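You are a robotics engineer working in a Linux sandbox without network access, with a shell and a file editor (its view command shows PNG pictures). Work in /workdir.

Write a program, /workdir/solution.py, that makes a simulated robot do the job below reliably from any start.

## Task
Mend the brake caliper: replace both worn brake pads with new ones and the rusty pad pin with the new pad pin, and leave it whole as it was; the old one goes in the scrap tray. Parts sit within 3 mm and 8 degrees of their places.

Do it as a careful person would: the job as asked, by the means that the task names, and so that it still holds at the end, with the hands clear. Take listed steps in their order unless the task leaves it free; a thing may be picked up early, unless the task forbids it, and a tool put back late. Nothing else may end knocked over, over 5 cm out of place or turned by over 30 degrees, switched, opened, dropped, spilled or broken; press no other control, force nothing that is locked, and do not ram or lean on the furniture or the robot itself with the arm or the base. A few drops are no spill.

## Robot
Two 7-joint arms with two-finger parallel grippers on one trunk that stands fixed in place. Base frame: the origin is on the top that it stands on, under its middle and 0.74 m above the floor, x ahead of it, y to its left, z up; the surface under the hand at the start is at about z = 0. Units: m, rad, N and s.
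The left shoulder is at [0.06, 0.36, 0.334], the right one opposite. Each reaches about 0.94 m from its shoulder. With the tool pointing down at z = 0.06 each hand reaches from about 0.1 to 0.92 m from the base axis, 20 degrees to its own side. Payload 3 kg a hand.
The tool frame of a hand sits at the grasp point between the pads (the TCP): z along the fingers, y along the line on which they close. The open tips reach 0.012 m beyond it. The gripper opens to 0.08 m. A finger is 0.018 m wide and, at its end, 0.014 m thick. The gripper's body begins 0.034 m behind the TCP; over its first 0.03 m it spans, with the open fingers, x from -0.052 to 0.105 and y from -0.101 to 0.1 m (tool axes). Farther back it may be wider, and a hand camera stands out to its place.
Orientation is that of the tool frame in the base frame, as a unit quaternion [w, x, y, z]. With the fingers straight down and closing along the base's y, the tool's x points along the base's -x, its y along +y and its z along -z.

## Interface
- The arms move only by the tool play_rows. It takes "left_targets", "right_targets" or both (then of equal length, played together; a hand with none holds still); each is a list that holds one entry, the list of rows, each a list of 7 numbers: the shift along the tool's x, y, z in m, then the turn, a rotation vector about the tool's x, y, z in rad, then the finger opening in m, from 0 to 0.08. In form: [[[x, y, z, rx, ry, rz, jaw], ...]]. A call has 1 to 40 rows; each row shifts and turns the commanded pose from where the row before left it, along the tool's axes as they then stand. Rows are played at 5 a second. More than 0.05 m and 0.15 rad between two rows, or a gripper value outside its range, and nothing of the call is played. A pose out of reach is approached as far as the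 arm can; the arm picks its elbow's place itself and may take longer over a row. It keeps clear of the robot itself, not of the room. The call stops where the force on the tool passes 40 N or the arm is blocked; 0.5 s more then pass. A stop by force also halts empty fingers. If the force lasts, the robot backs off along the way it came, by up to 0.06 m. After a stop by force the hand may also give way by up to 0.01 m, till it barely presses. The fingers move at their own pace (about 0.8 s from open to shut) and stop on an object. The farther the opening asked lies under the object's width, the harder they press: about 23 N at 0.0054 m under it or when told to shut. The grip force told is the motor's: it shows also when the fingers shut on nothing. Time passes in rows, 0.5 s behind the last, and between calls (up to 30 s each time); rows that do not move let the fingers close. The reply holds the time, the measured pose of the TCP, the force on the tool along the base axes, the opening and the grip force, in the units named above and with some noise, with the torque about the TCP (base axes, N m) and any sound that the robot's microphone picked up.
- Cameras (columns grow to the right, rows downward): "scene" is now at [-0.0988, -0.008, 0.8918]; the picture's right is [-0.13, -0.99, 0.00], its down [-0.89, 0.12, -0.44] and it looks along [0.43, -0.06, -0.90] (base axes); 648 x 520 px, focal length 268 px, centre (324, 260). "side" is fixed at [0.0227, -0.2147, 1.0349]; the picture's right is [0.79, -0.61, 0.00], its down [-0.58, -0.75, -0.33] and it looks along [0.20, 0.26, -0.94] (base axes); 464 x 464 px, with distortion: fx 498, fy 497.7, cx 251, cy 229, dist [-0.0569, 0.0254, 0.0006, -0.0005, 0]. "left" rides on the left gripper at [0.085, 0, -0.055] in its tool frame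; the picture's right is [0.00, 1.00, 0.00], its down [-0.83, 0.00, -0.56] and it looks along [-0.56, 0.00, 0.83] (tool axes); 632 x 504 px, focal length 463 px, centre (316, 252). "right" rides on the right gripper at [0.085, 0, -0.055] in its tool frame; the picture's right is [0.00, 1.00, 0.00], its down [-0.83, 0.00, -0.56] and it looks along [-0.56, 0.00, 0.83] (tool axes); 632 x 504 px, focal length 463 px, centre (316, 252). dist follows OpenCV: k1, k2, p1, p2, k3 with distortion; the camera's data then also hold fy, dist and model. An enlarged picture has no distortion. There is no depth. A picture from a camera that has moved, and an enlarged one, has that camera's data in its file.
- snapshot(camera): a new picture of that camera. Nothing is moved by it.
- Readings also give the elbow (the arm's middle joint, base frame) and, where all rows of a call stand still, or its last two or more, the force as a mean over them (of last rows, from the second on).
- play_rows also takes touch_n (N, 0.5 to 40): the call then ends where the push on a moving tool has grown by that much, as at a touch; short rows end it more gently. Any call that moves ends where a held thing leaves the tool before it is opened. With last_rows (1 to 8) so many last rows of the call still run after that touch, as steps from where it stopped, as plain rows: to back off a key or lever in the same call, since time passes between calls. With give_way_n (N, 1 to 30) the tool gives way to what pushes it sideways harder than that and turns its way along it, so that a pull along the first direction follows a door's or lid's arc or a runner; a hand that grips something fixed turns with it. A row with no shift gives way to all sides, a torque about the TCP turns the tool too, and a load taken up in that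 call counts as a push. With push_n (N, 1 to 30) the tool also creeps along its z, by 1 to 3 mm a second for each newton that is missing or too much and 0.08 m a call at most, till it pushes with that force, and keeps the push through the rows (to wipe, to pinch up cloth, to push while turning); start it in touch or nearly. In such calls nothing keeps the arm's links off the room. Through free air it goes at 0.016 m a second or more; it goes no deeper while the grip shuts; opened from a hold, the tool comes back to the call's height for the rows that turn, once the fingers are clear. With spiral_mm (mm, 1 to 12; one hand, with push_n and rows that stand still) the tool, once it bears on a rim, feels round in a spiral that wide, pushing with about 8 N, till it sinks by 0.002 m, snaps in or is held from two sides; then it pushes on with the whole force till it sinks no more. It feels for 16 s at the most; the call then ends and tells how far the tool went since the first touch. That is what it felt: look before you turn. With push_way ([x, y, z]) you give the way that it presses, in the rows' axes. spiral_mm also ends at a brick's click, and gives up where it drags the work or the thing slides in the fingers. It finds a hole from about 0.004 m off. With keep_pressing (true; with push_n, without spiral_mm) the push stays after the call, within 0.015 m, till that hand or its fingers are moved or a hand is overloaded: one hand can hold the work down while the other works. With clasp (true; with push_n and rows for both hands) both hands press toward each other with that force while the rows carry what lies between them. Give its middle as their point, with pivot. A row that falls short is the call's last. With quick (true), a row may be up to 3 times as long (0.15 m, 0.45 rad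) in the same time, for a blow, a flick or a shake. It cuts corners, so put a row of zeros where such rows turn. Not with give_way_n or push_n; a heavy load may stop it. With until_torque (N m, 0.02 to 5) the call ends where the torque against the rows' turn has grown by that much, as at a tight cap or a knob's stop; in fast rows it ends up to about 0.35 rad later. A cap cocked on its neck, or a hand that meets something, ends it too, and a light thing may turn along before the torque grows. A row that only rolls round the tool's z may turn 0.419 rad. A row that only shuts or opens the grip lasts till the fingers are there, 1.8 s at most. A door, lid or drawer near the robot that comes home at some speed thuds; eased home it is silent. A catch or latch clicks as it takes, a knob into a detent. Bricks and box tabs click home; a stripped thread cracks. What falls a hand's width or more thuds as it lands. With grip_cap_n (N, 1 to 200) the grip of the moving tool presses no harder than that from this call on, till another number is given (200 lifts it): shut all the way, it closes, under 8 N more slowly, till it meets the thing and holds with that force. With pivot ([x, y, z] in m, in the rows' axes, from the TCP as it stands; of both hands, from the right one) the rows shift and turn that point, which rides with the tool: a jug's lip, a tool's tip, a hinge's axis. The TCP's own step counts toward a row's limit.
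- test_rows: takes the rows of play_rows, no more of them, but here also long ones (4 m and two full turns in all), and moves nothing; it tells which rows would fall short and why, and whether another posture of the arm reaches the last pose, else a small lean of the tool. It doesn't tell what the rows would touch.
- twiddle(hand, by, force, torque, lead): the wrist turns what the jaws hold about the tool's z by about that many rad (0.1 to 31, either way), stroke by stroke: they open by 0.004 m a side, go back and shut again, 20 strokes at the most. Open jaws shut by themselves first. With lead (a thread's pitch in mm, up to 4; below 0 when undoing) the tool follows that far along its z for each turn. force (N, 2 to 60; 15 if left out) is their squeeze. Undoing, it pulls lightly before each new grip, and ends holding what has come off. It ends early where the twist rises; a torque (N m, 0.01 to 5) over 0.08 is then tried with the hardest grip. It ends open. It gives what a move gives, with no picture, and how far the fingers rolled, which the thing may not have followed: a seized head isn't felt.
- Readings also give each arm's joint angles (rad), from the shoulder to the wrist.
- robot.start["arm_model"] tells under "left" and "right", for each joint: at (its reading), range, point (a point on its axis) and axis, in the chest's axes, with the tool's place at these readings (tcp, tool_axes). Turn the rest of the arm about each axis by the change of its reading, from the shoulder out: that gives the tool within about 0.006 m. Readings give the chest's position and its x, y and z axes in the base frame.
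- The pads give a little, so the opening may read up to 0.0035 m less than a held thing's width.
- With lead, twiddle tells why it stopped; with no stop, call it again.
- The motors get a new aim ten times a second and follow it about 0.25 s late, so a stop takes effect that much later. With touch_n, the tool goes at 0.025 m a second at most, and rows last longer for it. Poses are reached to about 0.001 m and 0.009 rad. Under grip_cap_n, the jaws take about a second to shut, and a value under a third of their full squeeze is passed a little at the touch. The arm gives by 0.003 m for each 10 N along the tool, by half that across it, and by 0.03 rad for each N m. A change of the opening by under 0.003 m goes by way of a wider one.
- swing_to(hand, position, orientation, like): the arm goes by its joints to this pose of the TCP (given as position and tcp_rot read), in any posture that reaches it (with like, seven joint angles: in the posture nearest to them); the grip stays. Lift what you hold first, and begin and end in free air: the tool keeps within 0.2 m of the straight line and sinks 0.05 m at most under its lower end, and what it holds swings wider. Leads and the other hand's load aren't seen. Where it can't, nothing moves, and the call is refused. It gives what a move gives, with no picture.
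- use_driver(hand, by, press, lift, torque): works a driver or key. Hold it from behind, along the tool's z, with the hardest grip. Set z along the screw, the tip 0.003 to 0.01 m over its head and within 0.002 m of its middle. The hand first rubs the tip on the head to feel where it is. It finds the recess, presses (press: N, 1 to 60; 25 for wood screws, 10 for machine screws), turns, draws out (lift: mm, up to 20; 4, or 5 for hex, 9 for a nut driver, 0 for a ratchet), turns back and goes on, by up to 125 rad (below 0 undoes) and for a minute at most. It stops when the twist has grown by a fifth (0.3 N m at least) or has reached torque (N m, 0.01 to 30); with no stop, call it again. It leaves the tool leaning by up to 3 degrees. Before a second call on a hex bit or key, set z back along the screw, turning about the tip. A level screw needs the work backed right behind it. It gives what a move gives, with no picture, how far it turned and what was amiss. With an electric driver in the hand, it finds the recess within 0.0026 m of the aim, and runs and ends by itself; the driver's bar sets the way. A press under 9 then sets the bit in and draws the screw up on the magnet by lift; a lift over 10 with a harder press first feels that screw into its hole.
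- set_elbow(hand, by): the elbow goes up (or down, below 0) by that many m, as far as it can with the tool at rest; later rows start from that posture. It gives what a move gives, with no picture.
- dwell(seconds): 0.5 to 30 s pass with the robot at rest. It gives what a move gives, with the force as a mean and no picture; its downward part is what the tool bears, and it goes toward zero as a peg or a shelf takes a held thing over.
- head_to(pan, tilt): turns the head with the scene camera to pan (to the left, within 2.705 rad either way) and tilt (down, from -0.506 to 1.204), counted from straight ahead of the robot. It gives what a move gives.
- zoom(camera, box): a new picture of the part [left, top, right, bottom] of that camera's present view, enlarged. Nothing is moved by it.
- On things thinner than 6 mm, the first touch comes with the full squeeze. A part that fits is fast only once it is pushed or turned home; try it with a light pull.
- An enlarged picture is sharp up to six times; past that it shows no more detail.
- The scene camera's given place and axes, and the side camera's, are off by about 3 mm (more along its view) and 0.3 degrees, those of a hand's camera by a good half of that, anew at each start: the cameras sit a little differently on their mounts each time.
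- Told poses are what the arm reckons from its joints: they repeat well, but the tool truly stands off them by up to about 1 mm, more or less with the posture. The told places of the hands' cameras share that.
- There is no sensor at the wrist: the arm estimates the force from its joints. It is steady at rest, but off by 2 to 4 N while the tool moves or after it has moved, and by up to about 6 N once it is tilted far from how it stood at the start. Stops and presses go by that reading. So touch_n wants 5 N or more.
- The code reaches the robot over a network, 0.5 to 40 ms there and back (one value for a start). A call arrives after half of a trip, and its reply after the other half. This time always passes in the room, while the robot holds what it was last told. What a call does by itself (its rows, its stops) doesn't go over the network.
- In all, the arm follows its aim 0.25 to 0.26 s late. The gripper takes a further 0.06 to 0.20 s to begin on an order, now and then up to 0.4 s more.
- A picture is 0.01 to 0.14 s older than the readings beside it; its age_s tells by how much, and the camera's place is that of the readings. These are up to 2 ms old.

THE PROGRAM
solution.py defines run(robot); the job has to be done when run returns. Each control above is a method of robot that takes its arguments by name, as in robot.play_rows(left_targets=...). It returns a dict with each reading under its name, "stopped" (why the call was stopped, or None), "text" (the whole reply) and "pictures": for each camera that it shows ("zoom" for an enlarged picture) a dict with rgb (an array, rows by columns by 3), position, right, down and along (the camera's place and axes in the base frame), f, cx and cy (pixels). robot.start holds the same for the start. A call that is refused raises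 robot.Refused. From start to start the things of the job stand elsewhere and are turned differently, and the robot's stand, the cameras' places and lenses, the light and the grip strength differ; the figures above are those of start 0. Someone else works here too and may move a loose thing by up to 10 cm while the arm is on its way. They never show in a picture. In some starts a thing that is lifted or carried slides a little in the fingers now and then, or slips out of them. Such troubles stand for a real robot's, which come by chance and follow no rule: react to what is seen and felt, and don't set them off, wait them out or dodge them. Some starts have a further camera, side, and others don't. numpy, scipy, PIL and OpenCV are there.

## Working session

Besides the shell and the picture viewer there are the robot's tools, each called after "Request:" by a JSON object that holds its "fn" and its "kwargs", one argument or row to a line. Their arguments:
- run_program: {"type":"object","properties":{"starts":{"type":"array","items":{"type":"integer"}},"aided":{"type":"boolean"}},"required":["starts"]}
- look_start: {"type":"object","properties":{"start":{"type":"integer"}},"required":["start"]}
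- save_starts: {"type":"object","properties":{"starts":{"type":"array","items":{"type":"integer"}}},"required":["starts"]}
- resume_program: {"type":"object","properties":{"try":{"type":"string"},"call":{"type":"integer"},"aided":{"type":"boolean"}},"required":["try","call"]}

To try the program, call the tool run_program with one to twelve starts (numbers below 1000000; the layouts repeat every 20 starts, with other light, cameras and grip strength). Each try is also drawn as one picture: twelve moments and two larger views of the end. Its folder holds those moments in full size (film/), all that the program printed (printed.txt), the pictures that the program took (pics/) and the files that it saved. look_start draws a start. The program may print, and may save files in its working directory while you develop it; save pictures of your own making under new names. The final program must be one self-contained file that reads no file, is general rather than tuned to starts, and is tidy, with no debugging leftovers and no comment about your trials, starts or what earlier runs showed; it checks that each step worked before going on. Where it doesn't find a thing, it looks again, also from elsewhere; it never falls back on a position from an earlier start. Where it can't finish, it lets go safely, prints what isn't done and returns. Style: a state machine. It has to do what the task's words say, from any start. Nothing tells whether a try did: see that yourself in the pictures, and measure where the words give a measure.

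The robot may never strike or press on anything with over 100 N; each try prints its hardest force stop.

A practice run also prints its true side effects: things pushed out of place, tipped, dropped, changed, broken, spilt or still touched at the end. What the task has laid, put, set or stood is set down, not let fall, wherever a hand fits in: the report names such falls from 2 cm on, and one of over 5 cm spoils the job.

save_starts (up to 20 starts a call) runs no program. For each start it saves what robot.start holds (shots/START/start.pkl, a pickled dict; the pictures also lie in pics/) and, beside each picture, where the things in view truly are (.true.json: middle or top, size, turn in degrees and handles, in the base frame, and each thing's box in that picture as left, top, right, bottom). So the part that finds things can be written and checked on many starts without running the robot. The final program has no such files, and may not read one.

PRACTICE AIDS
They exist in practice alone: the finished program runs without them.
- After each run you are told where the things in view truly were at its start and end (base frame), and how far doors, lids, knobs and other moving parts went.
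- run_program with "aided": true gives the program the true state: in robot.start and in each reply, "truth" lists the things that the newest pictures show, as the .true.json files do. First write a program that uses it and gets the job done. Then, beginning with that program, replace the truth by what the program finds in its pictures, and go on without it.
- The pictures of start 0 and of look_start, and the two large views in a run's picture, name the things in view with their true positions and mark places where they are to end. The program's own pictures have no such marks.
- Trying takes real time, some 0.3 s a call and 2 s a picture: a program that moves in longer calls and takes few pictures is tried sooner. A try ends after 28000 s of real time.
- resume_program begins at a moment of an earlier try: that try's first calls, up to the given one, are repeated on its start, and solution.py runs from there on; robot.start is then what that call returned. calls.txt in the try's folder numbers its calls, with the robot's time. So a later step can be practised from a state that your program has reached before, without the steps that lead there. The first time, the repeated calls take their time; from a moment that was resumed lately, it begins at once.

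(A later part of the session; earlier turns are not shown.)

```bash
cd /workdir && ls && wc -l src/*.py && cat dev/mk.sh && cat dev/x_up.py && cat dev/x_drop.py && ls runs 2>/dev/null | tail -5
```

```text
dev
exp
pics
runs
shots
solution.py
src
start0
tmp
tools
  250 src/10_geometry.py
  205 src/20_models.py
  187 src/30_vision.py
  291 src/40_arm.py
  222 src/50_bench.py
  270 src/60_plans.py
  431 src/70_job.py
 1856 total
#!/bin/sh
cd /workdir && cat src/*.py dev/harness.py "$@" > solution.py && python3 -c "import solution"
# new pads are first laid down lining up, anywhere
_UP=set(); _fit_pad=Job.fit_pad; _wtl=ways_to_lay; _pros=prospect
def _fp(self):
    global ways_to_lay,prospect
    if self.part in _UP: return _fit_pad(self)
    _UP.add(self.part); rng=np.random.default_rng(_ST['calls'])
    ways_to_lay=lambda l,g:[w for w in _wtl(l,g) if w[1][-1][2,0]<0]
    prospect=lambda *a:rng.uniform(0,5)
    try: return self.set_aside()
    finally: ways_to_lay,prospect=_wtl,_pros
Job.fit_pad=_fp
# drops injected for stress tests
_INJECT=True
_DR={}
def _prepare(job,robot):
    seed=int(robot.start['pictures']['left']['rgb'].astype(np.int64).sum())//20000+int(1e4*robot.start['left_position'][0])
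    rng=np.random.default_rng(seed)
    for k in rng.choice(6,_NDROPS,replace=False,p=_PROB):
        _DR[job.bench.parts[k]]=dict(at=rng.uniform(25,130) if rng.random()<.5 else rng.uniform(130,600),done=0.0)
def _inject(s,k):
    job=_ST['job']; d=_DR.get(job.part)
    if not d or not job.arm.load or 'touch_n' in k or 'grip_cap_n' in k: return None
    key=[a for a in k if 'targets' in a][0]; rows=k[key][0]
    for i,row in enumerate(rows):
        d['done']+=1000*norm(row[:3])
        if d['done']>d['at']:
            del _DR[job.part]
            s.r.play_rows(**{key:[rows[:i+1]]})
            s.r.play_rows(**{key:[[[0]*6+[min(job.arm.gap/1000+.005,.08)]]]})
            r=s.r.play_rows(**{key:[[[0]*7]]})
            _log('   DROP at',np.array(r[key[:-8]+'_position'])*1000,r[key[:-8]+'_finger_gap'])
            return r
_NDROPS=3; _PROB=np.array([2,1,1,2,2,2])/10
031_start18
031_start19
032_start15
032_start16
033_start15
```

```bash
cd /workdir && cat src/10_geometry.py src/20_models.py src/40_arm.py
```

```text
"""Mend the brake caliper: scrap the rusty pin and both worn pads, then fit the new ones.

Things are found by laying their edge models over pictures of the hand cameras. The same models
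tell which grip and which arm have room. The job itself is the state machine Job at the end.
Lengths are in mm and angles in degrees (joint angles in rad); a pose is a 4 x 4 matrix.
"""
import contextlib
import heapq
import itertools
from dataclasses import dataclass
from enum import Enum, auto

import cv2
import numpy as np
from numpy.linalg import inv, norm
from scipy.spatial.transform import Rotation


# ---------------------------------------------------------------------------------------- poses

def shift(x=0.0, y=0.0, z=0.0):
    pose = np.eye(4)
    pose[:3, 3] = x, y, z
    return pose


def turn(x=0.0, y=0.0, z=0.0):
    """The turn by the rotation vector (x, y, z)."""
    pose = np.eye(4)
    pose[:3, :3] = cv2.Rodrigues(np.radians([x, y, z]))[0]
    return pose


def about(point, rotation):
    """The turn, made about a point."""
    return shift(*point) @ rotation @ shift(*np.negative(point))


def nudge(six):
    return shift(*six[:3]) @ turn(*six[3:])


def place(pose, points):
    """The points of a frame as they lie when it has this pose (or each of these poses)."""
    return np.asarray(points, float) @ np.swapaxes(pose[..., :3, :3], -1, -2) + pose[..., None, :3, 3]


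def rolled_upright(pose):
    """The pose, rolled about its x until its z points up as far as it can."""
    return pose @ turn(x=np.degrees(np.arctan2(-pose[2, 1], pose[2, 2])))


def squared(held):
    """The pose of a pin in the tool frame, rolled until its z points back at the hand as far as it can."""
    return DOWN @ rolled_upright(DOWN @ held)


def heading(pose):
    return np.degrees(np.arctan2(pose[1, 0], pose[0, 0]))


def rotation_between(a, b):
    """The rotation vector, in a's axes, that turns a as b is turned."""
    return Rotation.from_matrix(a[:3, :3].T @ b[:3, :3]).as_rotvec(degrees=True)


def distance(a, b):
    return norm(a[:3, 3] - b[:3, 3])


def blend(a, b, share):
    return shift(*(b[:3, 3] - a[:3, 3]) * share) @ a @ turn(*rotation_between(a, b) * share)


def distinct(poses, apart, count):
    """The first few of the poses, without those that nearly repeat an earlier one."""
    kept = []
    for pose in poses:
        if all(distance(pose, other) > apart or norm(rotation_between(pose, other)) > 20 for other in kept):
            kept.append(pose)
            if len(kept) == count:
                break
    return kept


def waypoints(start, poses, pace, most_turn):
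    """Poses in small steps from a start on through the given ones."""
    stations = [start]
    for goal in poses:
        start = stations[-1]
        count = int(np.ceil(max(distance(start, goal) / pace, norm(rotation_between(start, goal)) / most_turn) - 0.001))
        stations += [blend(start, goal, (step + 1) / count) for step in range(count)]
    return stations


def tipped(a, b):
    """The rotation vector of the shortest turn from one direction to another."""
    return unit(np.cross(a, b)) * np.degrees(np.arccos(np.clip(unit(a) @ unit(b), -1, 1)))


def slant(tool):
    """How far the fingers of a tool pose point away from straight down."""
    return np.degrees(np.arccos(np.clip(-tool[..., 2, 2], -1, 1)))


def unit(vectors):
    return vectors / np.maximum(norm(vectors, axis=-1, keepdims=True), 1e-12)


def wrapped(angle):
    return (angle + 180) % 360 - 180


UP = np.array([0.0, 0.0, 1.0])
DOWN = turn(x=180)


# --------------------------------------------------------------------------------------- shapes

class Solid:
    """A convex body through rings of corners. A hollow solid shows its edges but is no body;
    a rough one is a body, but its edges are not looked for."""

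    def __init__(self, rings, rough=False, hollow=False):
        self.rough, self.hollow = rough, hollow
        self.rings = rings = np.array(rings, float)
        count = rings.shape[1]
        following = np.roll(rings, -1, axis=1)
        walls = unit(np.cross(following[1:] - rings[:-1], following[:-1] - rings[1:]))
        lids = np.repeat(unit(np.cross(rings, following).sum(1))[:, None], count, axis=1)
        normals = np.concatenate([lids[:1], walls, lids[-1:]])
        anchors = np.concatenate([rings[:1], rings])
        normals *= np.sign(((anchors - rings.mean((0, 1))) * normals).sum(-1, keepdims=True))
        planes = np.concatenate([normals, -(normals * anchors).sum(-1, keepdims=True)], axis=-1)
        self.planes = planes.reshape(-1, 4)[count - 1:1 - count]
        # An edge is its two ends and the normals of the two faces that meet there.
        around = np.stack([rings, following, normals[:-1], normals[1:]], 2)
        along = np.stack([rings[:-1], rings[1:], normals[1:-1], np.roll(normals[1:-1], 1, 1)], 2)
        self.edges = np.concatenate([around, along]).reshape(-1, 4, 3)


def prism(outline, x0, x1, **kind):
    return Solid([[(x, y, z) for y, z in outline] for x in (x0, x1)], **kind)


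def block(x0, x1, y0, y1, z0, z1, **kind):
    return prism([(y0, z0), (y1, z0), (y1, z1), (y0, z1)], x0, x1, **kind)


def circle(radius, count):
    angles = np.arange(count) * 2 * np.pi / count
    return radius * np.c_[np.cos(angles), np.sin(angles)]


def shaft(profile, z=0.0, count=24, **kind):
    """A round body along x; the profile lists (x, radius)."""
    return Solid([[(x, a, z + b) for a, b in circle(r, count)] for x, r in profile], **kind)


def column(foot, top, radius, taper=0.0):
    ends = ((*foot, radius), (*top, radius - taper))
    return Solid([[(x + a, y + b, z) for a, b in circle(r, 12)] for x, y, z, r in ends], rough=True)


def shell(half_x, half_y, radius, z0, z1):
    """A hollow box with round upright edges."""
    arcs = circle(radius, 32)[1::2]
    outline = arcs + np.sign(arcs) * ((half_x, half_y) - arcs.max(0))
    return Solid([[(x, y, z) for x, y in outline] for z in (z0, z1)], hollow=True)


def mirrored(half):
    return list(half) + [(-a, b) for a, b in reversed(half)]


def points_along(edges, step):
    """Points about a step apart on the edges, and the number of the edge of each."""
    lengths = norm(edges[:, 1] - edges[:, 0], axis=1)
    ends = np.cumsum(lengths)
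    stations = np.arange(step / 2, lengths.sum(), step)
    index = np.searchsorted(ends, stations)
    share = ((ends[index] - stations) / lengths[index])[:, None]
    return edges[index, 0] * share + edges[index, 1] * (1 - share), index


class Model:
    """The shape of a thing: a union of solids."""

    def __init__(self, *solids):
        self.bodies = [solid for solid in solids if not solid.hollow]
        self.planes = np.concatenate([body.planes for body in self.bodies])
        self.firsts = np.cumsum([0] + [len(body.planes) for body in self.bodies[:-1]])
        self.corners = np.concatenate([body.rings.reshape(-1, 3) for body in self.bodies])
        shown = [solid for solid in solids if not solid.rough] or solids
        self.edges = np.concatenate([solid.edges for solid in shown])
        self.owners = np.concatenate([
            np.full(len(solid.edges), -1 if solid.hollow else self.bodies.index(solid)) for solid in shown])
        self.skin, _ = points_along(self.edges, 5)
        self.cores = [body.rings.mean((0, 1)) for body in self.bodies]
        self.middle = (self.edges[:, 0].min(0) + self.edges[:, 0].max(0)) / 2
        self.radius = norm(self.edges[:, 0] - self.middle, axis=1).max()

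    def covers(self, points, eye, swell):
        """For each point and each body, swollen so much: is it in the way to the eye?"""
        height = points @ self.planes[:, :3].T + self.planes[:, 3] - swell
        climb = unit(eye - points) @ self.planes[:, :3].T
        crossing = -height / np.where(np.abs(climb) < 1e-9, 1e-9, climb)
        enters = np.maximum.reduceat(np.where(climb <= -1e-9, crossing, 0), self.firsts, axis=1)
        leaves = np.minimum.reduceat(np.where(climb > -1e-9, crossing, np.inf), self.firsts, axis=1)
        return (leaves > enters) & (enters < norm(eye - points, axis=1, keepdims=True))

    def outline(self, eye, step):
        """Points on the edges that show from the eye, and the edges' directions there."""
        sight = eye - self.edges[:, 0]
        facing = (sight[:, None] * self.edges[:, 2:]).sum(-1) > 0
        sharp = (self.edges[:, 2] * self.edges[:, 3]).sum(-1) < 0.85
        showing = (facing[:, 0] != facing[:, 1]) | (sharp & facing[:, 0])
        points, index = points_along(self.edges[showing], step)
        edges, owners = self.edges[showing][index], self.owners[showing][index, None]
        covered = self.covers(points, eye, np.where(owners < 0, -0.05, 0.1))
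        free = ~(covered & (owners != np.arange(len(self.bodies)))).any(1)
        return points[free], unit(edges[free, 1] - edges[free, 0])

    def gaps(self, points, limit):
        """About how far each point is from the shape, up to the limit; below zero inside."""
        gaps = np.full(len(points), float(limit))
        near = np.flatnonzero(within(points, self.corners, limit))
        for body in self.bodies:
            index = near[within(points[near], body.rings.reshape(-1, 3), limit)]
            heights = points[index] @ body.planes[:, :3].T + body.planes[:, 3]
            gaps[index] = np.minimum(gaps[index], heights.max(1))
        return gaps

    def resting(self, pose, level):
        """The pose, raised or lowered until the shape just touches that level."""
        return shift(z=level - place(pose, self.corners)[:, 2].min()) @ pose


def within(points, corners, margin):
    return ((points > corners.min(0) - margin) & (points < corners.max(0) + margin)).all(1)


def skin(x0, x1, y0, y1, z0, z1, step):
    """Points all over the faces of a box."""
    low, high = np.array([x0, y0, z0]), np.array([x1, y1, z1])
    axes = [np.linspace(a, b, int(np.ceil((b - a) / step)) + 1) for a, b in zip(low, high)]
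    points = np.array(list(itertools.product(*axes)))
    return points[((points == low) | (points == high)).any(1)]


# ------------------------------------------------------------------------ the things of the job

SIDES = (1, -1)

# A pad: the origin is in its hole, z runs up the tab, and the lining lies toward -x.
PAD_FOOT = 45.5
PAD_HINGE = (0.0, 0.0, 8.0)     # where the fingers hold the tab by its edges
TAB_WIDTH = 22.0
PAD_WIDTH = 60.0
PAD = Model(
    prism(mirrored([(7, 18), (11, 14), (11, -12)]), -2, 2),
    prism(mirrored([(22, -10.8), (30, -17.8), (30, -42.5), (27, -PAD_FOOT)]), -2, 2),
    *(block(-6.9, -2.15, s * 0.7, s * 25.9, -44.8, -19.1) for s in SIDES),
    prism(circle(3.5, 16) - (0, 0.5), -2, 2, hollow=True))

# A pin: the origin is under its head, which lies toward +x.
PIN_LENGTH = 47.3
HEAD_WIDTH = 12.0
PIN_SLOPE = 4.5                 # as it lies on level ground
PIN = Model(
    shaft([(0, 5.55), (1, 6.03), (15.2, 6.03), (16.15, 5.1)]),
    shaft([(-PIN_LENGTH, 1.05), (3.5 - PIN_LENGTH, 2.55), (0, 2.55)]),
    shaft([(-5.9, 2.8), (-3.4, 2.8)]))

# The caliper: the origin is on the pin's axis over the disc, and the pin's head lies toward +x.
BORE_HEIGHT = 181.4
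CALIPER = Model(
    *(solid for s in SIDES for solid in (
        prism(mirrored([(38.1, -11.6), (46, -19), (46, -38), (33.6, -52.3)]), s * 12.3, s * 29.7),
        prism(mirrored([(4, 7), (8, 3), (8, -13)]), s * 13.4, s * 22),
        block(-12.3, 12.3, s * 30.9, s * 43.8, -24, -12.1),
        shaft([(s * 28, 17), (s * 36, 17), (s * 39, 14)], z=-32))),
    shaft([(-2, 77.4), (2, 77.4)], z=-94.7, count=48, rough=True),
    shaft([(2, 14), (12, 10)], z=-94.7, count=8, rough=True),
    column((-21, 28, -12), (-21, 28, -2), 4.2),
    column((-21, 28, -2), (-21, 28, 7), 3),
    block(-29, -10, -18, 18, -174, -51, rough=True),
    block(-55, 55, -60, 60, -BORE_HEIGHT, 8 - BORE_HEIGHT, rough=True),
    *(column((44 * a, 49 * b, -174), (44 * a, 49 * b, -170), 5) for a in SIDES for b in SIDES))
PAD_SEATS = (shift(x=9.5), turn(z=180) @ shift(x=9.5))
PIN_SEAT = shift(x=22)

# The wooden holder of the new parts, the tray, the leaflet and the wire rack have their origins on the table.
HOLDER = Model(
    block(-49.9, 49.9, -64.9, 64.9, 0, 11.6),
    *(block(x + s * 5, x + s * 9.9, -5, 55, 11, 23.8) for x in (-25, 25) for s in SIDES),
    *(block(x - 2, x + 2, -47, -29, 11, 24) for x in (-22, 8)),
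    *(block(x - 2, x + 2, s * 3.3 - 38, s * 9 - 38, 24, 26.9) for x in (-22, 8) for s in SIDES),
    block(20, 24, -47, -29, 11, 20.4))
PAD_SLOTS = (shift(-22.5, 25, 12 + PAD_FOOT), shift(27.5, 25, 12 + PAD_FOOT))
PIN_CRADLE = shift(17.2, -38, 26.5)

TRAY_FLOOR, TRAY_RIM = 4.0, 30.0
TRAY = Model(
    block(-63, 63, -78, 78, 0, TRAY_FLOOR, rough=True),
    *(block(s * 66, s * 67.2, -78, 78, 0, TRAY_RIM - 1, rough=True) for s in SIDES),
    *(block(-63, 63, s * 81, s * 82.2, 0, TRAY_RIM - 1, rough=True) for s in SIDES),
    shell(70, 85, 11, 3, TRAY_RIM),
    shell(67.5, 82.5, 8.5, TRAY_RIM - 0.1, TRAY_RIM))

LEAFLET = Model(
    prism([(0, 2), (150, 262), (153, 260), (3, 0)], -210, 210),
    prism([(6, 0), (145, 240), (193, 0)], -190, 190, rough=True))

RACK_FOOT = Model(block(-204, 10, -12.5, 12.5, 0, 4))
RACK = Model(
    *RACK_FOOT.bodies,
    block(-6, 6, -6, 6, 4, 350),
    block(-8, 8, 7, 400, 0, 350, rough=True),
    block(-8, 8, -8, 400, 351, 410, rough=True),
    block(-135, 0, 50, 400, 310, 350, rough=True))

# The robot's post, the feet of its arms and the far end of its work space, in the base frame.
TRUNK = Model(
    block(680, 900, -900, 900, 0, 900, rough=True),
    column((0, 0, 0), (0, 0, 95), 50),
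    block(-105, 68, -29, 29, 85, 112, rough=True),
    column((0, 0, 110), (-120, 0, 850), 19),
    *(column((42, s * 360, 0), (60, s * 360, 140), 92, taper=32) for s in SIDES))

# A parked arm, with the origin under its shoulder.
PARKED_ARM = Model(
    prism(mirrored([(60, 520), (132, 380), (132, 290), (58, 140)]), -58, 58),
    column((0, 0, 334), (70, 0, 600), 66),
    block(0, 540, -120, 120, 560, 1050))

# A hand, in its tool frame.
FINGER_TIP, FINGER_HALF_WIDTH = 11.7, 8.75
FINGER_OUTLINE = mirrored([*circle(4.3, 16)[4::-1] + (FINGER_HALF_WIDTH - 4.3, FINGER_TIP - 4.3),
                           (FINGER_HALF_WIDTH, FINGER_TIP - 17.5)])
CAMERA_MOUNT = shift(85, 0, -55) @ turn(y=-34.25) @ turn(z=90)
HAND_SKIN = np.concatenate([
    skin(-22, 22, -102, 102, -108, -34, 11),
    skin(-32, 32, -45, 45, -108, -45, 13),
    skin(-52, -29, -17, 17, -86, -42, 12),
    skin(70, 108, -17, 17, -85, -46, 12),
    skin(30, 70, -6, 6, -100, -72, 14),
    skin(-45, 45, -45, 45, -165, -108, 18),
    skin(-35, 35, -98, 98, -160, -112, 18)])
ARM_RADIUS = 55.0
HAND_BONES = [(0, 0, -195), (0, 0, -245)]


def fingers(gap):
    """The model of a hand's two fingers at an opening."""
    def layer(s, y0, y1):
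        return Solid([[(x, s * (gap / 2 + y), z) for x, z in FINGER_OUTLINE] for y in (y0, y1)])

    def stem(s):
        outline = [(8.3, -6), (15, -6), (25, -23), (25, -35), (17, -35), (17, -22)]
< truncated lines 361-438 >
...width, depth, cost) in itertools.product(range(-90, 91, 15), spots):
            pose = shift(x) @ turn(x=roll) @ turn(y=pitch) @ turn(z=flip) @ DOWN @ shift(z=depth - FINGER_TIP)
            yield Grip(pose, width, cost + (flip == 0), x > 0 and flip == 180)
        for pitch in (0, PIN_SLOPE):
            pose = shift(-15.6) @ turn(y=pitch) @ turn(x=roll) @ turn(z=flip + 90) @ DOWN @ shift(z=4 - FINGER_TIP)
            yield Grip(pose, 63.4, 4)


def skewed(grip, part, angle):
    """The grip with the hand turned about the upright through its fingertips; None if the part does not fit in."""
    tip = place(grip.pose, [(0, 0, FINGER_TIP - 4)])[0]
    pose = about(tip, turn(*part.pose[2, :3] * angle)) @ grip.pose
    x, y, z = place(inv(pose), part.model.skin).T
    width = max(grip.width, 2 * np.abs(y[(np.abs(x) < 10) & (z < FINGER_TIP + 1)]).max(initial=0))
    return Grip(pose, width, grip.cost + 2 + abs(angle) / 10, square=grip) if width < 75 else None


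GRIPS = {PAD: list(pad_grips()), PIN: list(pin_grips())}


# --------------------------------------------------------------------------------------- moving

class Trouble(Exception):
    """A step did not go as planned."""


class Slipped(Trouble):
    """The part has left the fingers."""


class Blocked(Trouble):
    """The arm or the part has run into something."""


class OutOfReach(Trouble):
    """A move ended at the limit of the arm."""


class NoRoom(Trouble):
    """No arm has the room or the reach for a step."""


TRAVEL_HEIGHT = 300.0
FAST, STEADY, GENTLE, SLOW, CREEPING = 45.0, 20.0, 5.0, 2.5, 1.0    # mm in a row
ROW_TURN = 8.0
ROWS_IN_A_CALL = 40
FULL_GRIP = 200.0       # N
READY_ANGLES = np.array([0.0, -0.3, 0.0, 1.45, 0.0, 1.99, 0.0])
PARKED_ANGLES = np.array([-1.92, 0.25, 0.0, 0.55, 0.0, 2.34, 0.0])
NO_STEP = (0.0, 0.0, 0.0)


def backed(tool, length=np.inf, sidestep=NO_STEP):
    """The tool pose, taken back by a length: first along the sidestep, then up to the travel height."""
    aside = min(length, norm(sidestep))
    tool = shift(*unit(sidestep) * aside) @ tool
    return shift(z=np.clip(TRAVEL_HEIGHT - tool[2, 3], 0, length - aside)) @ tool


class Linkage:
    """The joints and links of an arm, to foresee how it will stand."""

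    def __init__(self, model, chest, outward):
        self.zero, self.limits, self.outward = np.array(model["at"]), np.transpose(model["range"]), outward
        self.points, self.axes = 1000 * np.add(model["point"], chest), unit(np.array(model["axis"]))
        self.tool = shift(*1000 * np.add(model["tcp"], chest))
        self.tool[:3, :3] = np.transpose(model["tool_axes"])
        self.twists = np.zeros((7, 4, 4))
        self.twists[:, :3, :3] = np.cross(np.eye(3), self.axes[:, None])
        self.twists[:, :3, 3] = np.cross(self.points, self.axes)

    def stance(self, angles):
        """At these joint angles: the pose of the tool, and the points and axes of the joints."""
        change = (angles - self.zero)[:, None, None]
        joints = np.eye(4) + np.sin(change) * self.twists + (1 - np.cos(change)) * self.twists @ self.twists
        links = np.array(list(itertools.accumulate(joints, np.matmul)))
        axes = (links[:, :3, :3] @ self.axes[..., None])[..., 0]
        return links[-1] @ self.tool, place(links, self.points[:, None])[:, 0], axes

    def step(self, angles, goal):
        """The nearest joint angles that bring the tool to a goal close by; None if there are none."""
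        free = np.ones(7)
        for _ in range(6):
            tool, points, axes = self.stance(angles)
            miss = np.append(goal[:3, 3] - tool[:3, 3], 300 * cv2.Rodrigues(goal[:3, :3] @ tool[:3, :3].T)[0])
            if norm(miss) < 2:
                return angles
            slopes = np.hstack([np.cross(axes, tool[:3, 3] - points), 300 * axes]).T * free
            wanted = angles + slopes.T @ np.linalg.solve(slopes @ slopes.T + 100 * np.eye(6), miss)
            angles = np.clip(wanted, *self.limits)
            free *= angles == wanted
        return None

    def follow(self, angles, poses):
        """The joint angles, step by step, on the way through the poses; None if one is out of reach."""
        history = []
        for station in waypoints(poses[0], poses[1:], 60, 20):
            angles = self.step(angles, station)
            if angles is None:
                return None
            history.append(angles)
        return np.array(history)

    def bones(self, angles):
        """The middles of balls, as thick as the arm, that cover it from the upper arm to the hand."""
        tool, points, axes = self.stance(angles)
        elbow, wrist = points[3], points[4]
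        back = unit(axes[4] * (axes[4] @ (elbow - wrist)))
        inward = unit(np.cross(tool[:3, 2], tool[:3, 3] - wrist)) * self.outward
        forearm = ((0, 0), (0, 80), (60, 65), (120, 60), (180, 45), (230, 0), (300, 0))
        return [points[2], elbow + 60 * axes[3], elbow - 60 * axes[3],
                *(wrist + a * back + b * inward for a, b in forearm), *place(tool, HAND_BONES)]


class Arm:
    """One arm, its hand and its camera."""
    UPPER_ARM, FOREARM, WRIST_OFFSET, HAND_LENGTH = 327.0, 393.0, 88.0, 210.0

    def __init__(self, robot, side):
        self.robot, self.side, self.readings = robot, side, robot.start
        self.outward = 1 if side == "left" else -1
        self.shoulder = np.array([60.0, 360.0 * self.outward, 334.0])
        self.linkage = Linkage(robot.start["arm_model"][side], robot.start["chest position"], self.outward)
        self.ready = self.linkage.stance(READY_ANGLES)[0]
        self.neighbour = Thing("the other arm", PARKED_ARM, shift(*self.shoulder[:2] * (1, -1))
                               @ turn(z=np.degrees(PARKED_ANGLES[0]) * self.outward))
        self.parked = False
        self.mount = CAMERA_MOUNT
        self.aim = self.tool        # rows are counted from the pose that was last asked for
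        self.exit = None            # where it has to pass before it may rise
        self.opening = min(self.gap, 80.0)
        self.load = None            # the part in the fingers, with its pose in the tool frame

    @property
    def tool(self):
        pose = shift(*np.multiply(self.readings[self.side + "_position"], 1000))
        pose[:3, :3] = Rotation.from_quat(np.roll(self.readings[self.side + "_tcp_rot"], -1)).as_matrix()
        return pose

    @property
    def gap(self):
        return 1000 * self.readings[self.side + "_finger_gap"]

    @property
    def angles(self):
        return np.array(self.readings[self.side + "_joint angles"])

    def posture(self, tool):
        """For a tool pose, with the elbow up: the way from shoulder to wrist, and the last joint's angle."""
        along = tool[:3, 2]
        elbow = self.shoulder
        for _ in range(3):
            toward = elbow - tool[:3, 3]
            aside = unit(toward - (toward @ along) * along)
            wrist = tool[:3, 3] - self.HAND_LENGTH * along + self.WRIST_OFFSET * aside
            span, line = norm(wrist - self.shoulder), unit(wrist - self.shoulder)
            ahead = (span ** 2 + self.UPPER_ARM ** 2 - self.FOREARM ** 2) / (2 * span)
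            rise = np.sqrt(max(self.UPPER_ARM ** 2 - ahead ** 2, 0))
            elbow = self.shoulder + ahead * line + rise * unit(UP - line[2] * line)
        roll = np.degrees(np.arctan2(aside @ tool[:3, 1], aside @ tool[:3, 0])) + 45 * self.outward
        return wrist - self.shoulder, wrapped(roll)

    def route(self, start, goal, height):
        """Poses that lead up to at least that height, round the shoulder and on to the goal."""
        first, last = (np.log(complex(*(pose[:2, 3] - self.shoulder[:2]))) for pose in (start, goal))
        spin = np.degrees((last - first).imag) + self.posture(goal)[1] - self.posture(start)[1]
        poses = []
        for share, level in zip(np.linspace(0, 1, 7), np.linspace(start[2, 3], goal[2, 3], 7)):
            spot = np.exp(first + (last - first) * share)
            poses.append(turn(z=spin * share) @ blend(start, turn(z=-spin) @ goal, share))
            ceiling = np.interp(abs(spot), (580, 760), (560, TRAVEL_HEIGHT))
            poses[-1][:3, 3] = *self.shoulder[:2] + (spot.real, spot.imag), max(level, min(height, ceiling))
        return poses + [goal]

    def rows(self, stations):
        return [[*((inv(a) @ b)[:3, 3] / 1000).tolist(), *np.radians(rotation_between(a, b)).tolist(),
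                 self.opening / 1000] for a, b in zip(stations, stations[1:] or stations)]

    def reaches(self, poses):
        for coarseness in (1, 1.5, 2, 3, 8):
            rows = self.rows(waypoints(self.aim, poses, 50 * coarseness, 20 * coarseness))
            if len(rows) <= ROWS_IN_A_CALL:
                break
        try:
            reply = self.robot.test_rows(**{self.side + "_targets": [rows]})
        except self.robot.Refused:
            return False
        return "fall short" not in reply["text"]

    def play(self, stations, **options):
        """Plays the rows from station to station. Tells why they were stopped, if they were."""
        rows = self.rows(stations)
        for first in range(0, len(rows), ROWS_IN_A_CALL):
            self.readings = self.robot.play_rows(
                **{self.side + "_targets": [rows[first:first + ROWS_IN_A_CALL]]}, **options)
            stopped, self.aim = self.readings["stopped"] or "", self.tool
            if self.load and (self.gap < 1 or "left the tool" in stopped):
                self.load = None
                raise Slipped("it slipped out of the fingers")
            if stopped:
                return stopped
            if "out of reach" in self.readings["text"]:
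                raise OutOfReach(f"the {self.side} arm came to its limit")
        self.aim = stations[-1]
        return ""

    def move(self, *poses, pace=STEADY, **options):
        """Goes through the poses, and back if it is blocked. Tells whether a touch that was asked for ended the move."""
        stations = waypoints(self.aim, poses, pace, ROW_TURN)
        stopped = self.play(stations, **options)
        reached = np.argmin([distance(station, self.aim) + norm(rotation_between(station, self.aim))
                             for station in stations])
        if "left the tool" in stopped:
            return self.move(*stations[reached:], pace=pace, **options)
        if stopped and "as much as was asked" not in stopped:
            self.play(waypoints(self.aim, stations[:reached][::-1], pace, ROW_TURN))
            raise Blocked(f"the {self.side} arm was stopped: {stopped}")
        return bool(stopped)

    def feel(self, *poses, pace=SLOW, force=12.0):
        """Goes slowly, and only until something is touched. Tells whether that happened."""
        return self.move(*poses, pace=pace, touch_n=force)

    def ease_down(self, pose):
        """Feels its way down to a pose, slowest at the end. Tells whether something was touched."""
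        return self.feel(shift(z=4) @ pose) or self.feel(pose, pace=CREEPING)

    def withdraw(self):
        """Rises to the travel height; where the arm comes to a limit, by small steps aside."""
        if self.exit is not None and self.exit[2, 3] > self.aim[2, 3] + 1:
            self.move(self.exit, pace=GENTLE)
        self.exit = None
        for _ in range(6):
            try:
                if self.aim[2, 3] < TRAVEL_HEIGHT - 5:
                    self.move(backed(self.aim))
                return
            except OutOfReach:
                span, _ = self.posture(self.aim)
                self.feel(shift(*unit(span * (1, 1, 0)) * np.copysign(15, 450 - norm(span))) @ self.aim)
        raise Trouble(f"the {self.side} hand cannot rise")

    def swing(self, angles):
        """Goes up to the ready pose, and from there by the joints to these angles."""
        if not self.parked:
            self.withdraw()
            with contextlib.suppress(OutOfReach):
                self.move(*self.route(self.aim, self.ready, 480), pace=FAST)
        pose = self.linkage.stance(angles)[0]
        try:
            self.readings = self.robot.swing_to(
                hand=self.side, like=angles.tolist(), position=(pose[:3, 3] / 1000).tolist(),
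                orientation=np.roll(Rotation.from_matrix(pose[:3, :3]).as_quat(), 1).tolist())
        except self.robot.Refused as refusal:
            raise Trouble(f"the {self.side} arm cannot swing: {refusal}") from refusal
        self.aim, self.parked = self.tool, angles is PARKED_ANGLES

    def park(self):
        if not self.parked:
            self.swing(PARKED_ANGLES)

    def outsets(self):
        """Where a move may begin, as tool pose, joint angles and cost: here or, if empty, in the ready posture."""
        here, ready = (self.aim, self.angles, 0.0), (self.ready, READY_ANGLES, 1.0)
        return [ready] if self.parked else [here] if self.load else [here, ready]

    def open(self, opening):
        self.opening, self.load = opening, None
        self.move(grip_cap_n=FULL_GRIP)

    def squeeze(self, force=FULL_GRIP):
        self.opening = 0.0
        self.move(grip_cap_n=force)

    def settle(self):
        """Comes to rest in free air, and counts further rows from where the tool then is."""
        self.move()
        self.aim = self.tool

    def picture(self, middle=None, radius=None, past_load=True):
        """A picture of the whole view, or an enlarged one of a ball in it."""
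        pose = self.tool @ self.mount
        foreground = [Thing("the fingers", fingers(self.gap), self.tool)]
        if self.load and past_load:
            foreground.append(Thing(self.load.name, self.load.model, self.tool @ self.load.pose))
        lens = self.robot.start["pictures"][self.side]
        size = np.array(lens["rgb"].shape[1::-1])
        if middle is not None:
            seen = place(inv(pose), [middle])[0]
            scale = lens["f"] / max(seen[2], 1.0)
            half = size * max(radius * scale / size.min(), 0.1)
            if half[0] < size[0] / 2:
                centre = np.clip(seen[:2] * scale + (lens["cx"], lens["cy"]), half, size - half)
                box = np.round([*centre - half, *centre + half]).tolist()
                return Picture(self.robot.zoom(camera=self.side, box=box)["pictures"]["zoom"], pose, foreground)
        return Picture(self.robot.snapshot(camera=self.side)["pictures"][self.side], pose, foreground)

    def calibrate(self):
        """Finds from the sight of the fingers where the camera sits on the hand."""
        for opening in (60.0, 75.0, 40.0):
            self.open(opening)
            self.settle()
            picture = self.picture()
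            picture.foreground = ()
            sighting = fit(fingers(self.gap), self.tool, picture, (7, 5, 7, 0.1, 0.1, 0.1))
            if sighting.match > 0.35:
                self.mount = inv(sighting.pose) @ self.tool @ self.mount
                return
        raise Trouble(f"the {self.side} camera does not show its fingers")
```

```bash
cd /workdir && sed -n 105,192p src/20_models.py; cat src/50_bench.py
```

```text
    """The model of a hand's two fingers at an opening."""
    def layer(s, y0, y1):
        return Solid([[(x, s * (gap / 2 + y), z) for x, z in FINGER_OUTLINE] for y in (y0, y1)])

    def stem(s):
        outline = [(8.3, -6), (15, -6), (25, -23), (25, -35), (17, -35), (17, -22)]
        return prism([(s * (gap / 2 + y), z) for y, z in outline[:5]], -9.5, 9.5, rough=True)

    return Model(*(solid for s in SIDES for solid in (layer(s, 0.25, 9.8), layer(s, 9.95, 14.7), stem(s))))


def finger_skin(gap):
    """Points on the two fingers, the same number at any opening."""
    one = np.concatenate([
        skin(-FINGER_HALF_WIDTH, FINGER_HALF_WIDTH, 0, 14.7, FINGER_TIP - 17.5, FINGER_TIP, 5),
        [(x, y, z) for x in (-9.5, 0, 9.5) for y, z in ((18, -11), (21.5, -17), (25, -23), (25, -30))]])
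    return np.concatenate([(one + (0, gap / 2, 0)) * (1, s, 1) for s in SIDES])


@dataclass(eq=False)
class Thing:
    name: str
    model: Model
    pose: np.ndarray = None     # where it was last seen

    @property
    def middle(self):
        return place(self.pose, [self.model.middle])[0]

    def covers(self, points, eye):
        """Which of the points it hides from the eye."""
        back = inv(self.pose)
        return self.model.covers(place(back, points), place(back, [eye])[0], 0).any(1)

    def gaps(self, points, limit):
        return self.model.gaps(place(inv(self.pose), points), limit)


@dataclass(eq=False)
class Part(Thing):
    source: Thing = None        # what it sits in at first,
    berth: np.ndarray = None    # and its pose in that
    seats: tuple = ()           # the poses in the caliper where it may end; none for scrap
    setbacks: int = 0


@dataclass(eq=False)
class Grip:
    pose: np.ndarray            # of the tool, in the part's frame
    width: float
    cost: float
    proper: bool = False        # the part can be fitted from this grip
    square: "Grip" = None       # for a skewed grip: the one into which the fingers may turn the part


def pad_grips():
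    """By the edges of the tab; for a pad that lies awkwardly also by other edges or by its faces."""
    for flip in (turn(), turn(z=180)):
        tabs = [(shift(z=3.8 + depth) @ turn(y=pitch) @ shift(-2, 0, -depth), (5.2 - depth) / 2)
                for pitch in range(-150, 151, 15) for depth in (5.2, 3.7, 2.5)]
        # Only a corner of each finger gets at the tab of a pad that lies flat.
        tabs += [(shift(-side * depth, 0, 9) @ turn(y=side * pitch) @ shift(side * FINGER_HALF_WIDTH), 2.5 - depth / 4)
                 for side in SIDES for pitch in (45, 52, 60, 75, 90) for depth in (5.8, 1.5)]
        for tip, cost in tabs:
            pose = tip @ flip @ DOWN @ shift(z=-FINGER_TIP)
            hidden = place(inv(pose), [PAD.middle])[0, 0] < -12
            yield Grip(pose, TAB_WIDTH, cost + 2 * hidden, True)
        reach = flip @ DOWN @ shift(z=4 - FINGER_TIP)
        for angle in range(-180, 180, 15):
            for x in (0, -3):
                yield Grip(shift(x, 0, -30) @ turn(y=angle) @ reach, PAD_WIDTH, 4 - x / 2)
            for x, y, z, width in ((-2, 0, -13.7, 63.5), (-2, -21, -28.2, 34.7), (-2, 21, -28.2, 34.7),
                                   (-6, -15, -30.7, 23.3), (-6, 15, -30.7, 23.3)):
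                yield Grip(shift(x, y, z) @ turn(x=90) @ turn(y=angle) @ reach @ shift(z=-0.8), width, 5)
            for y, z in ((-20, -30), (20, -30), (0, -36)):
                yield Grip(shift(-2.5, y, z) @ turn(x=angle) @ turn(z=90) @ reach, 9, 5)
            yield Grip(shift(z=12) @ turn(x=angle) @ turn(z=90) @ reach, 4, 4, abs(angle) <= 30)


def pin_grips():
    """Across the head, with the shank before the camera; else turned round, across the shank or end to end."""
    spots = ((10, HEAD_WIDTH, 4.2, 0), (12, HEAD_WIDTH, 2.5, 2), (-12, 5, 3, 4), (-35, 5, 2, 5))
    for flip, roll in itertools.product((180, 0), range(-45, 46, 15)):
        for pitch, (x, width, depth, cost) in itertools.product(range(-90, 91, 15), spots):
            pose = shift(x) @ turn(x=roll) @ turn(y=pitch) @ turn(z=flip) @ DOWN @ shift(z=depth - FINGER_TIP)
            yield Grip(pose, width, cost + (flip == 0), x > 0 and flip == 180)
        for pitch in (0, PIN_SLOPE):
            pose = shift(-15.6) @ turn(y=pitch) @ turn(x=roll) @ turn(z=flip + 90) @ DOWN @ shift(z=4 - FINGER_TIP)


# ------------------------------------------------------------------------------------ the bench

LEAST_MATCH = {CALIPER: 0.3, HOLDER: 0.38, TRAY: 0.42, LEAFLET: 0.5, RACK: 0.42, PAD: 0.33, PIN: 0.35}
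SURE_MATCH = {PAD: 0.42, PIN: 0.47}     # for a part that might be anywhere
RUST_HUE = 0.78                         # green over red is less than this on rust, more on new metal
STANDING_DOUBT = (5, 5, 2, 0.15, 0.15, 3)
SEATED_DOUBT = (3, 3, 2, 3, 5, 3)
LOOSE_DOUBT = (8, 8, 8, 10, 10, 10)
GUESS_DOUBT = (3, 3, 3, 12, 12, 12)
HELD_DOUBTS = {PAD: ((2, 1, 2, 1, 5, 2), (5, 1.5, 5, 3, 14, 4), (10, 3, 10, 6, 28, 8)),
               PIN: ((2, 1, 2, 0.1, 0.3, 1), (5, 1, 4, 0.1, 10, 3), (10, 2, 8, 0.1, 25, 5))}
FLOORS = {CALIPER: 8.0, HOLDER: 11.6, TRAY: TRAY_FLOOR}


def attitudes(model, flat):
    """The ways in which a fallen part may be turned: lying flat, or else leaning on something."""
    if model is PIN:
        leans = [turn(y=angle) for angle in ((-PIN_SLOPE,) if flat else (-55, -30, 30, 55))]
    else:
        tilts = [(0, 0)] if flat else [*circle(30, 6), *circle(60, 8), *circle(85, 4)]
        leans = [turn(*tilt) @ turn(y=90 * side) for tilt in tilts for side in SIDES]
    return [turn(z=yaw) @ lean for lean in leans for yaw in range(0, 360, 6 if flat else 12)]


def levelled(model, pose, pivot):
    """The pose, turned about a point into the nearest one in which a part lies flat."""
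    axis = pose[:3, 0]
    aim = UP * axis[2] if model is PAD else unit(axis * (1, 1, 0)) + UP * np.radians(PIN_SLOPE)
    return about(pivot, turn(*tipped(axis, aim))) @ pose


class Bench:
    """The things of the job, and where they were last seen."""

    def __init__(self):
        self.caliper = caliper = Thing("the caliper", CALIPER)
        self.holder = holder = Thing("the holder of the new parts", HOLDER)
        self.tray = Thing("the scrap tray", TRAY)
        self.obstacles = [Thing("the leaflet", LEAFLET), Thing("the wire rack", RACK)]
        self.fixtures = [caliper, holder, self.tray]
        self.parts = [      # in the order of the work
            Part("the rusty pin", PIN, None, caliper, PIN_SEAT),
            Part("the first worn pad", PAD, None, caliper, PAD_SEATS[0]),
            Part("the second worn pad", PAD, None, caliper, PAD_SEATS[1]),
            Part("the first new pad", PAD, None, holder, PAD_SLOTS[1], PAD_SEATS),
            Part("the second new pad", PAD, None, holder, PAD_SLOTS[0], PAD_SEATS),
            Part("the new pin", PIN, None, holder, PIN_CRADLE, (PIN_SEAT,))]
        self.things = [Thing("the robot", TRUNK, np.eye(4)), *self.obstacles, *self.fixtures, *self.parts]

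    def others(self, *apart):
        return [thing for thing in self.things if thing.pose is not None and thing not in apart]

    def bearer(self, part):
        """The fixture in or over which the part is."""
        for fixture in self.fixtures:
            if part.pose is not None and fixture.pose is not None:
                middle = place(inv(fixture.pose), [part.middle])
                if within(middle[:, :2], fixture.model.corners[:, :2], 0)[0]:
                    return fixture
        return None

    def riders(self, thing):
        return [part for part in self.parts if self.bearer(part) is thing]

    def depth_in_bore(self, pin_pose):
        """How far the tip of a pin is inside the caliper's bore; zero for a pin elsewhere."""
        head, tip = place(inv(self.caliper.pose @ PIN_SEAT) @ pin_pose, [(0, 0, 0), (-PIN_LENGTH, 0, 0)])
        return max(2 - tip[0], 0) if norm(tip[1:]) < 5 and head[0] > max(-4, tip[0] + 40) else 0.0

    def sits_in(self, part, seat):
        offset = inv(self.caliper.pose @ seat) @ part.pose
        play = (1.5, 4, 6) if part.model is PIN else (4, 4, 4.5)
        return offset[0, 0] > 0.98 and (np.abs(offset[:3, 3]) < play).all()

    def hangs_on_pin(self, part):
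        pinned = any(other.model is PIN and self.sits_in(other, PIN_SEAT) for other in self.others(part))
        return pinned and part.model is PAD and distance(part.pose, self.caliper.pose) < 15

    def free_seats(self, pad):
        return [seat for seat in pad.seats
                if not any(other.model is PAD and self.sits_in(other, seat) for other in self.others(pad))]

    def is_done(self, part):
        if part.pose is None:
            return False
        if part.seats:
            return any(self.sits_in(part, seat) for seat in part.seats) or self.hangs_on_pin(part)
        return self.bearer(part) is self.tray and part.middle[2] < TRAY_RIM - 2

    def note(self, thing, pose):
        """Takes a new pose for the thing; what rides on it goes along."""
        if thing in self.fixtures:
            pose = shift(*pose[:3, 3]) @ turn(z=heading(pose))
        if thing.pose is not None:
            if thing in (self.caliper, self.tray) and norm(rotation_between(thing.pose, pose)) > 90:
                pose = pose @ turn(z=180)
            for part in self.riders(thing):
                part.pose = pose @ inv(thing.pose) @ part.pose
        thing.pose = rolled_upright(pose) if thing.model is PIN else pose

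    def sighting(self, thing, pose, picture, doubt):
        return fit(thing.model, pose, picture, doubt, self.others(thing))

    def confirm(self, thing, picture, doubt):
        """Looks for the thing near its noted pose, and notes it anew if it is there."""
        sighting = self.sighting(thing, thing.pose, picture, doubt)
        if sighting.weight < LEAST_MATCH[thing.model] or sighting.in_view < 0.3:
            return False
        self.note(thing, self.at_rest(thing, sighting.pose, picture) if thing in self.parts else sighting.pose)
        return True

    def hunt_fixture(self, thing, arm, spot, radius):
        """Looks for a standing thing within a radius of a spot, and notes it if it is there."""
        model, sought = thing.model, RACK_FOOT if thing.model is RACK else thing.model
        standing = model.resting(np.eye(4), 0)
        middle = np.array([*spot[:2], place(standing, [sought.middle])[0, 2]])
        cell = sought.radius / 45
        picture = arm.picture(middle, radius + model.radius)
        guesses = EdgeMap(picture, middle, radius + model.radius, cell).likely_poses(
            sought, [standing @ turn(z=angle) for angle in range(0, 360, 5)], max(8, radius // 14))
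        hiders = self.others(thing, *self.riders(thing))
        best = max((fit(model, guess, picture, (3 * cell, 3 * cell, 1, 0.3, 0.3, 4), hiders) for guess in guesses),
                   key=lambda sighting: sighting.merit, default=None)
        if best is None:
            return False
        if picture.focal < 2 * norm(picture.pose[:3, 3] - middle):
            picture = arm.picture(place(best.pose, [model.middle])[0], 1.2 * model.radius)
            best = fit(model, best.pose, picture, STANDING_DOUBT, hiders)
        if best.weight < LEAST_MATCH[model] or best.in_view < 0.5:
            return False
        self.note(thing, best.pose)
        return True

    def nests(self, part):
        """The poses in which the caliper or the holder would hold the part."""
        if part.model is PIN:
            return [self.holder.pose @ PIN_CRADLE, *(self.caliper.pose @ PIN_SEAT @ shift(x) for x in range(0, 45, 4))]
        return [fixture.pose @ berth @ way for way in (np.eye(4), shift(-5) @ turn(z=180))
                for fixture, berths in ((self.caliper, PAD_SEATS), (self.holder, PAD_SLOTS)) for berth in berths]

    def settled(self, part, pose, picture, play):
        """The pose, slid a little along the line of sight until the part rests on something; None if it cannot."""
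        way = unit(picture.pose[:3, 3] - place(pose, [part.model.middle])[0])
        poses = np.array([shift(*way * length) @ pose for length in sorted(np.arange(-play, play, 0.5), key=abs)])
        gaps = self.room(place(poses, part.model.skin), 3, part)
        possible = (np.abs(gaps) < 2.5) & (self.room(place(poses, part.model.cores), 3, part) > 0)
        misfits = np.where(possible, np.abs(gaps) + 0.05 * np.arange(len(poses)), np.inf)
        return poses[misfits.argmin()] if possible.any() else None

    def at_rest(self, part, pose, picture):
        """The pose in which a part was seen, with the distance and the tilt of a loose one set right."""
        if any(distance(pose, nest) < 7 for nest in self.nests(part)):
            return pose
        flat = levelled(part.model, pose, place(pose, [part.model.middle])[0])
        guesses = [flat, pose] if norm(rotation_between(pose, flat)) < 8 else [pose]
        resting = (self.settled(part, guess, picture, 5) for guess in guesses)
        return next((each for each in resting if each is not None), pose)

    def could_be(self, part, sighting, picture, play):
        """Whether a sighting shows enough, has the part's colour, and is in a pose in which it can lie."""
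        model, pose = part.model, sighting.pose
        marks = place(pose, (model.bodies[0].rings.reshape(-1, 3) + model.cores[0]) / 2)
        marks = marks[picture.shows(marks, self.others(part))]
        if len(marks):
            red, green, _ = picture.colours(marks).T
            if (np.median(green / red) < RUST_HUE) == bool(part.seats):
                return False
        return sighting.in_view > 0.35 and self.settled(part, pose, picture, play) is not None

    def examine(self, part, arm, pose):
        """The sighting of a part near a pose, in an enlarged picture; None if it is not there."""
        picture = arm.picture(place(pose, [part.model.middle])[0], part.model.radius + 12)
        poses = [pose] if part.model is PIN else [pose, pose @ turn(z=180)]
        sightings = [self.sighting(part, each, picture, doubt)
                     for each in poses for doubt in (GUESS_DOUBT, LOOSE_DOUBT)]
        for sighting in best_first(sightings):
            if sighting.weight > SURE_MATCH[part.model] and self.could_be(part, sighting, picture, 8):
                sighting.pose = self.at_rest(part, sighting.pose, picture)
                return sighting
        return None

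    def hunt_part(self, part, arm, spot):
        """Sightings of a part on the table around a spot, on the holder or on the caliper, the best first."""
        model, found = part.model, []
        regions = ((spot + 8 * UP, 230, self.others()), (self.holder.middle, 110, ()),
                   (self.caliper.pose[:3, 3], 90, ()))
        for flat, (middle, radius, known) in itertools.product((True, False), regions):
            picture = arm.picture(middle, radius)
            guesses = [nest for nest in self.nests(part) if flat and not known and norm(nest[:3, 3] - middle) < radius]
            guesses += EdgeMap(picture, middle + 6 * UP, radius, 0.9, known).likely_poses(
                model, [model.resting(attitude, middle[2]) for attitude in attitudes(model, flat)], 14)
            sightings = best_first(self.sighting(part, guess, picture, GUESS_DOUBT) for guess in guesses)
            likely = (each.pose for each in sightings if self.could_be(part, each, picture, 20))
            found += filter(None, (self.examine(part, arm, pose) for pose in distinct(likely, 4, radius // 30)))
            if any(each.weight > SURE_MATCH[model] + 0.12 for each in found):
                break
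        return best_first(found)

    def hidden_share(self, points, eye):
        return np.mean(np.any([thing.covers(points, eye) for thing in self.others()], axis=0))

    def room(self, points, limit, *apart):
        """For each set of points: its least gap to the table and the things, up to the limit."""
        flat = np.reshape(points, (-1, 3))
        gaps = np.min([flat[:, 2], *(thing.gaps(flat, limit) for thing in self.others(*apart))], axis=0)
        return gaps.reshape(np.shape(points)[:-1]).min(-1)

    def bare_spots(self, overview):
        """Spots on the table where the overview shows nothing but the mat, and where no thing has come since."""
        grid = np.array([(x, y, 0.0) for x in range(180, 451, 30) for y in range(-330, 331, 30)])

        def tints(points):
            colours = overview.colours(points)
            return colours / colours.sum(-1, keepdims=True)

        mat = np.median(tints(grid[overview.shows(grid)]), axis=0)
        patch = np.array([(x, y, 0.0) for radius in (12, 28, 44) for x, y in circle(radius, 16)])
        return [spot for spot in grid
                if overview.shows(spot + patch).all() and norm(tints(spot + patch) - mat, axis=1).max() < 0.04
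                and self.room(spot + 1.3 * patch + 8 * UP, 8) > 7]
```

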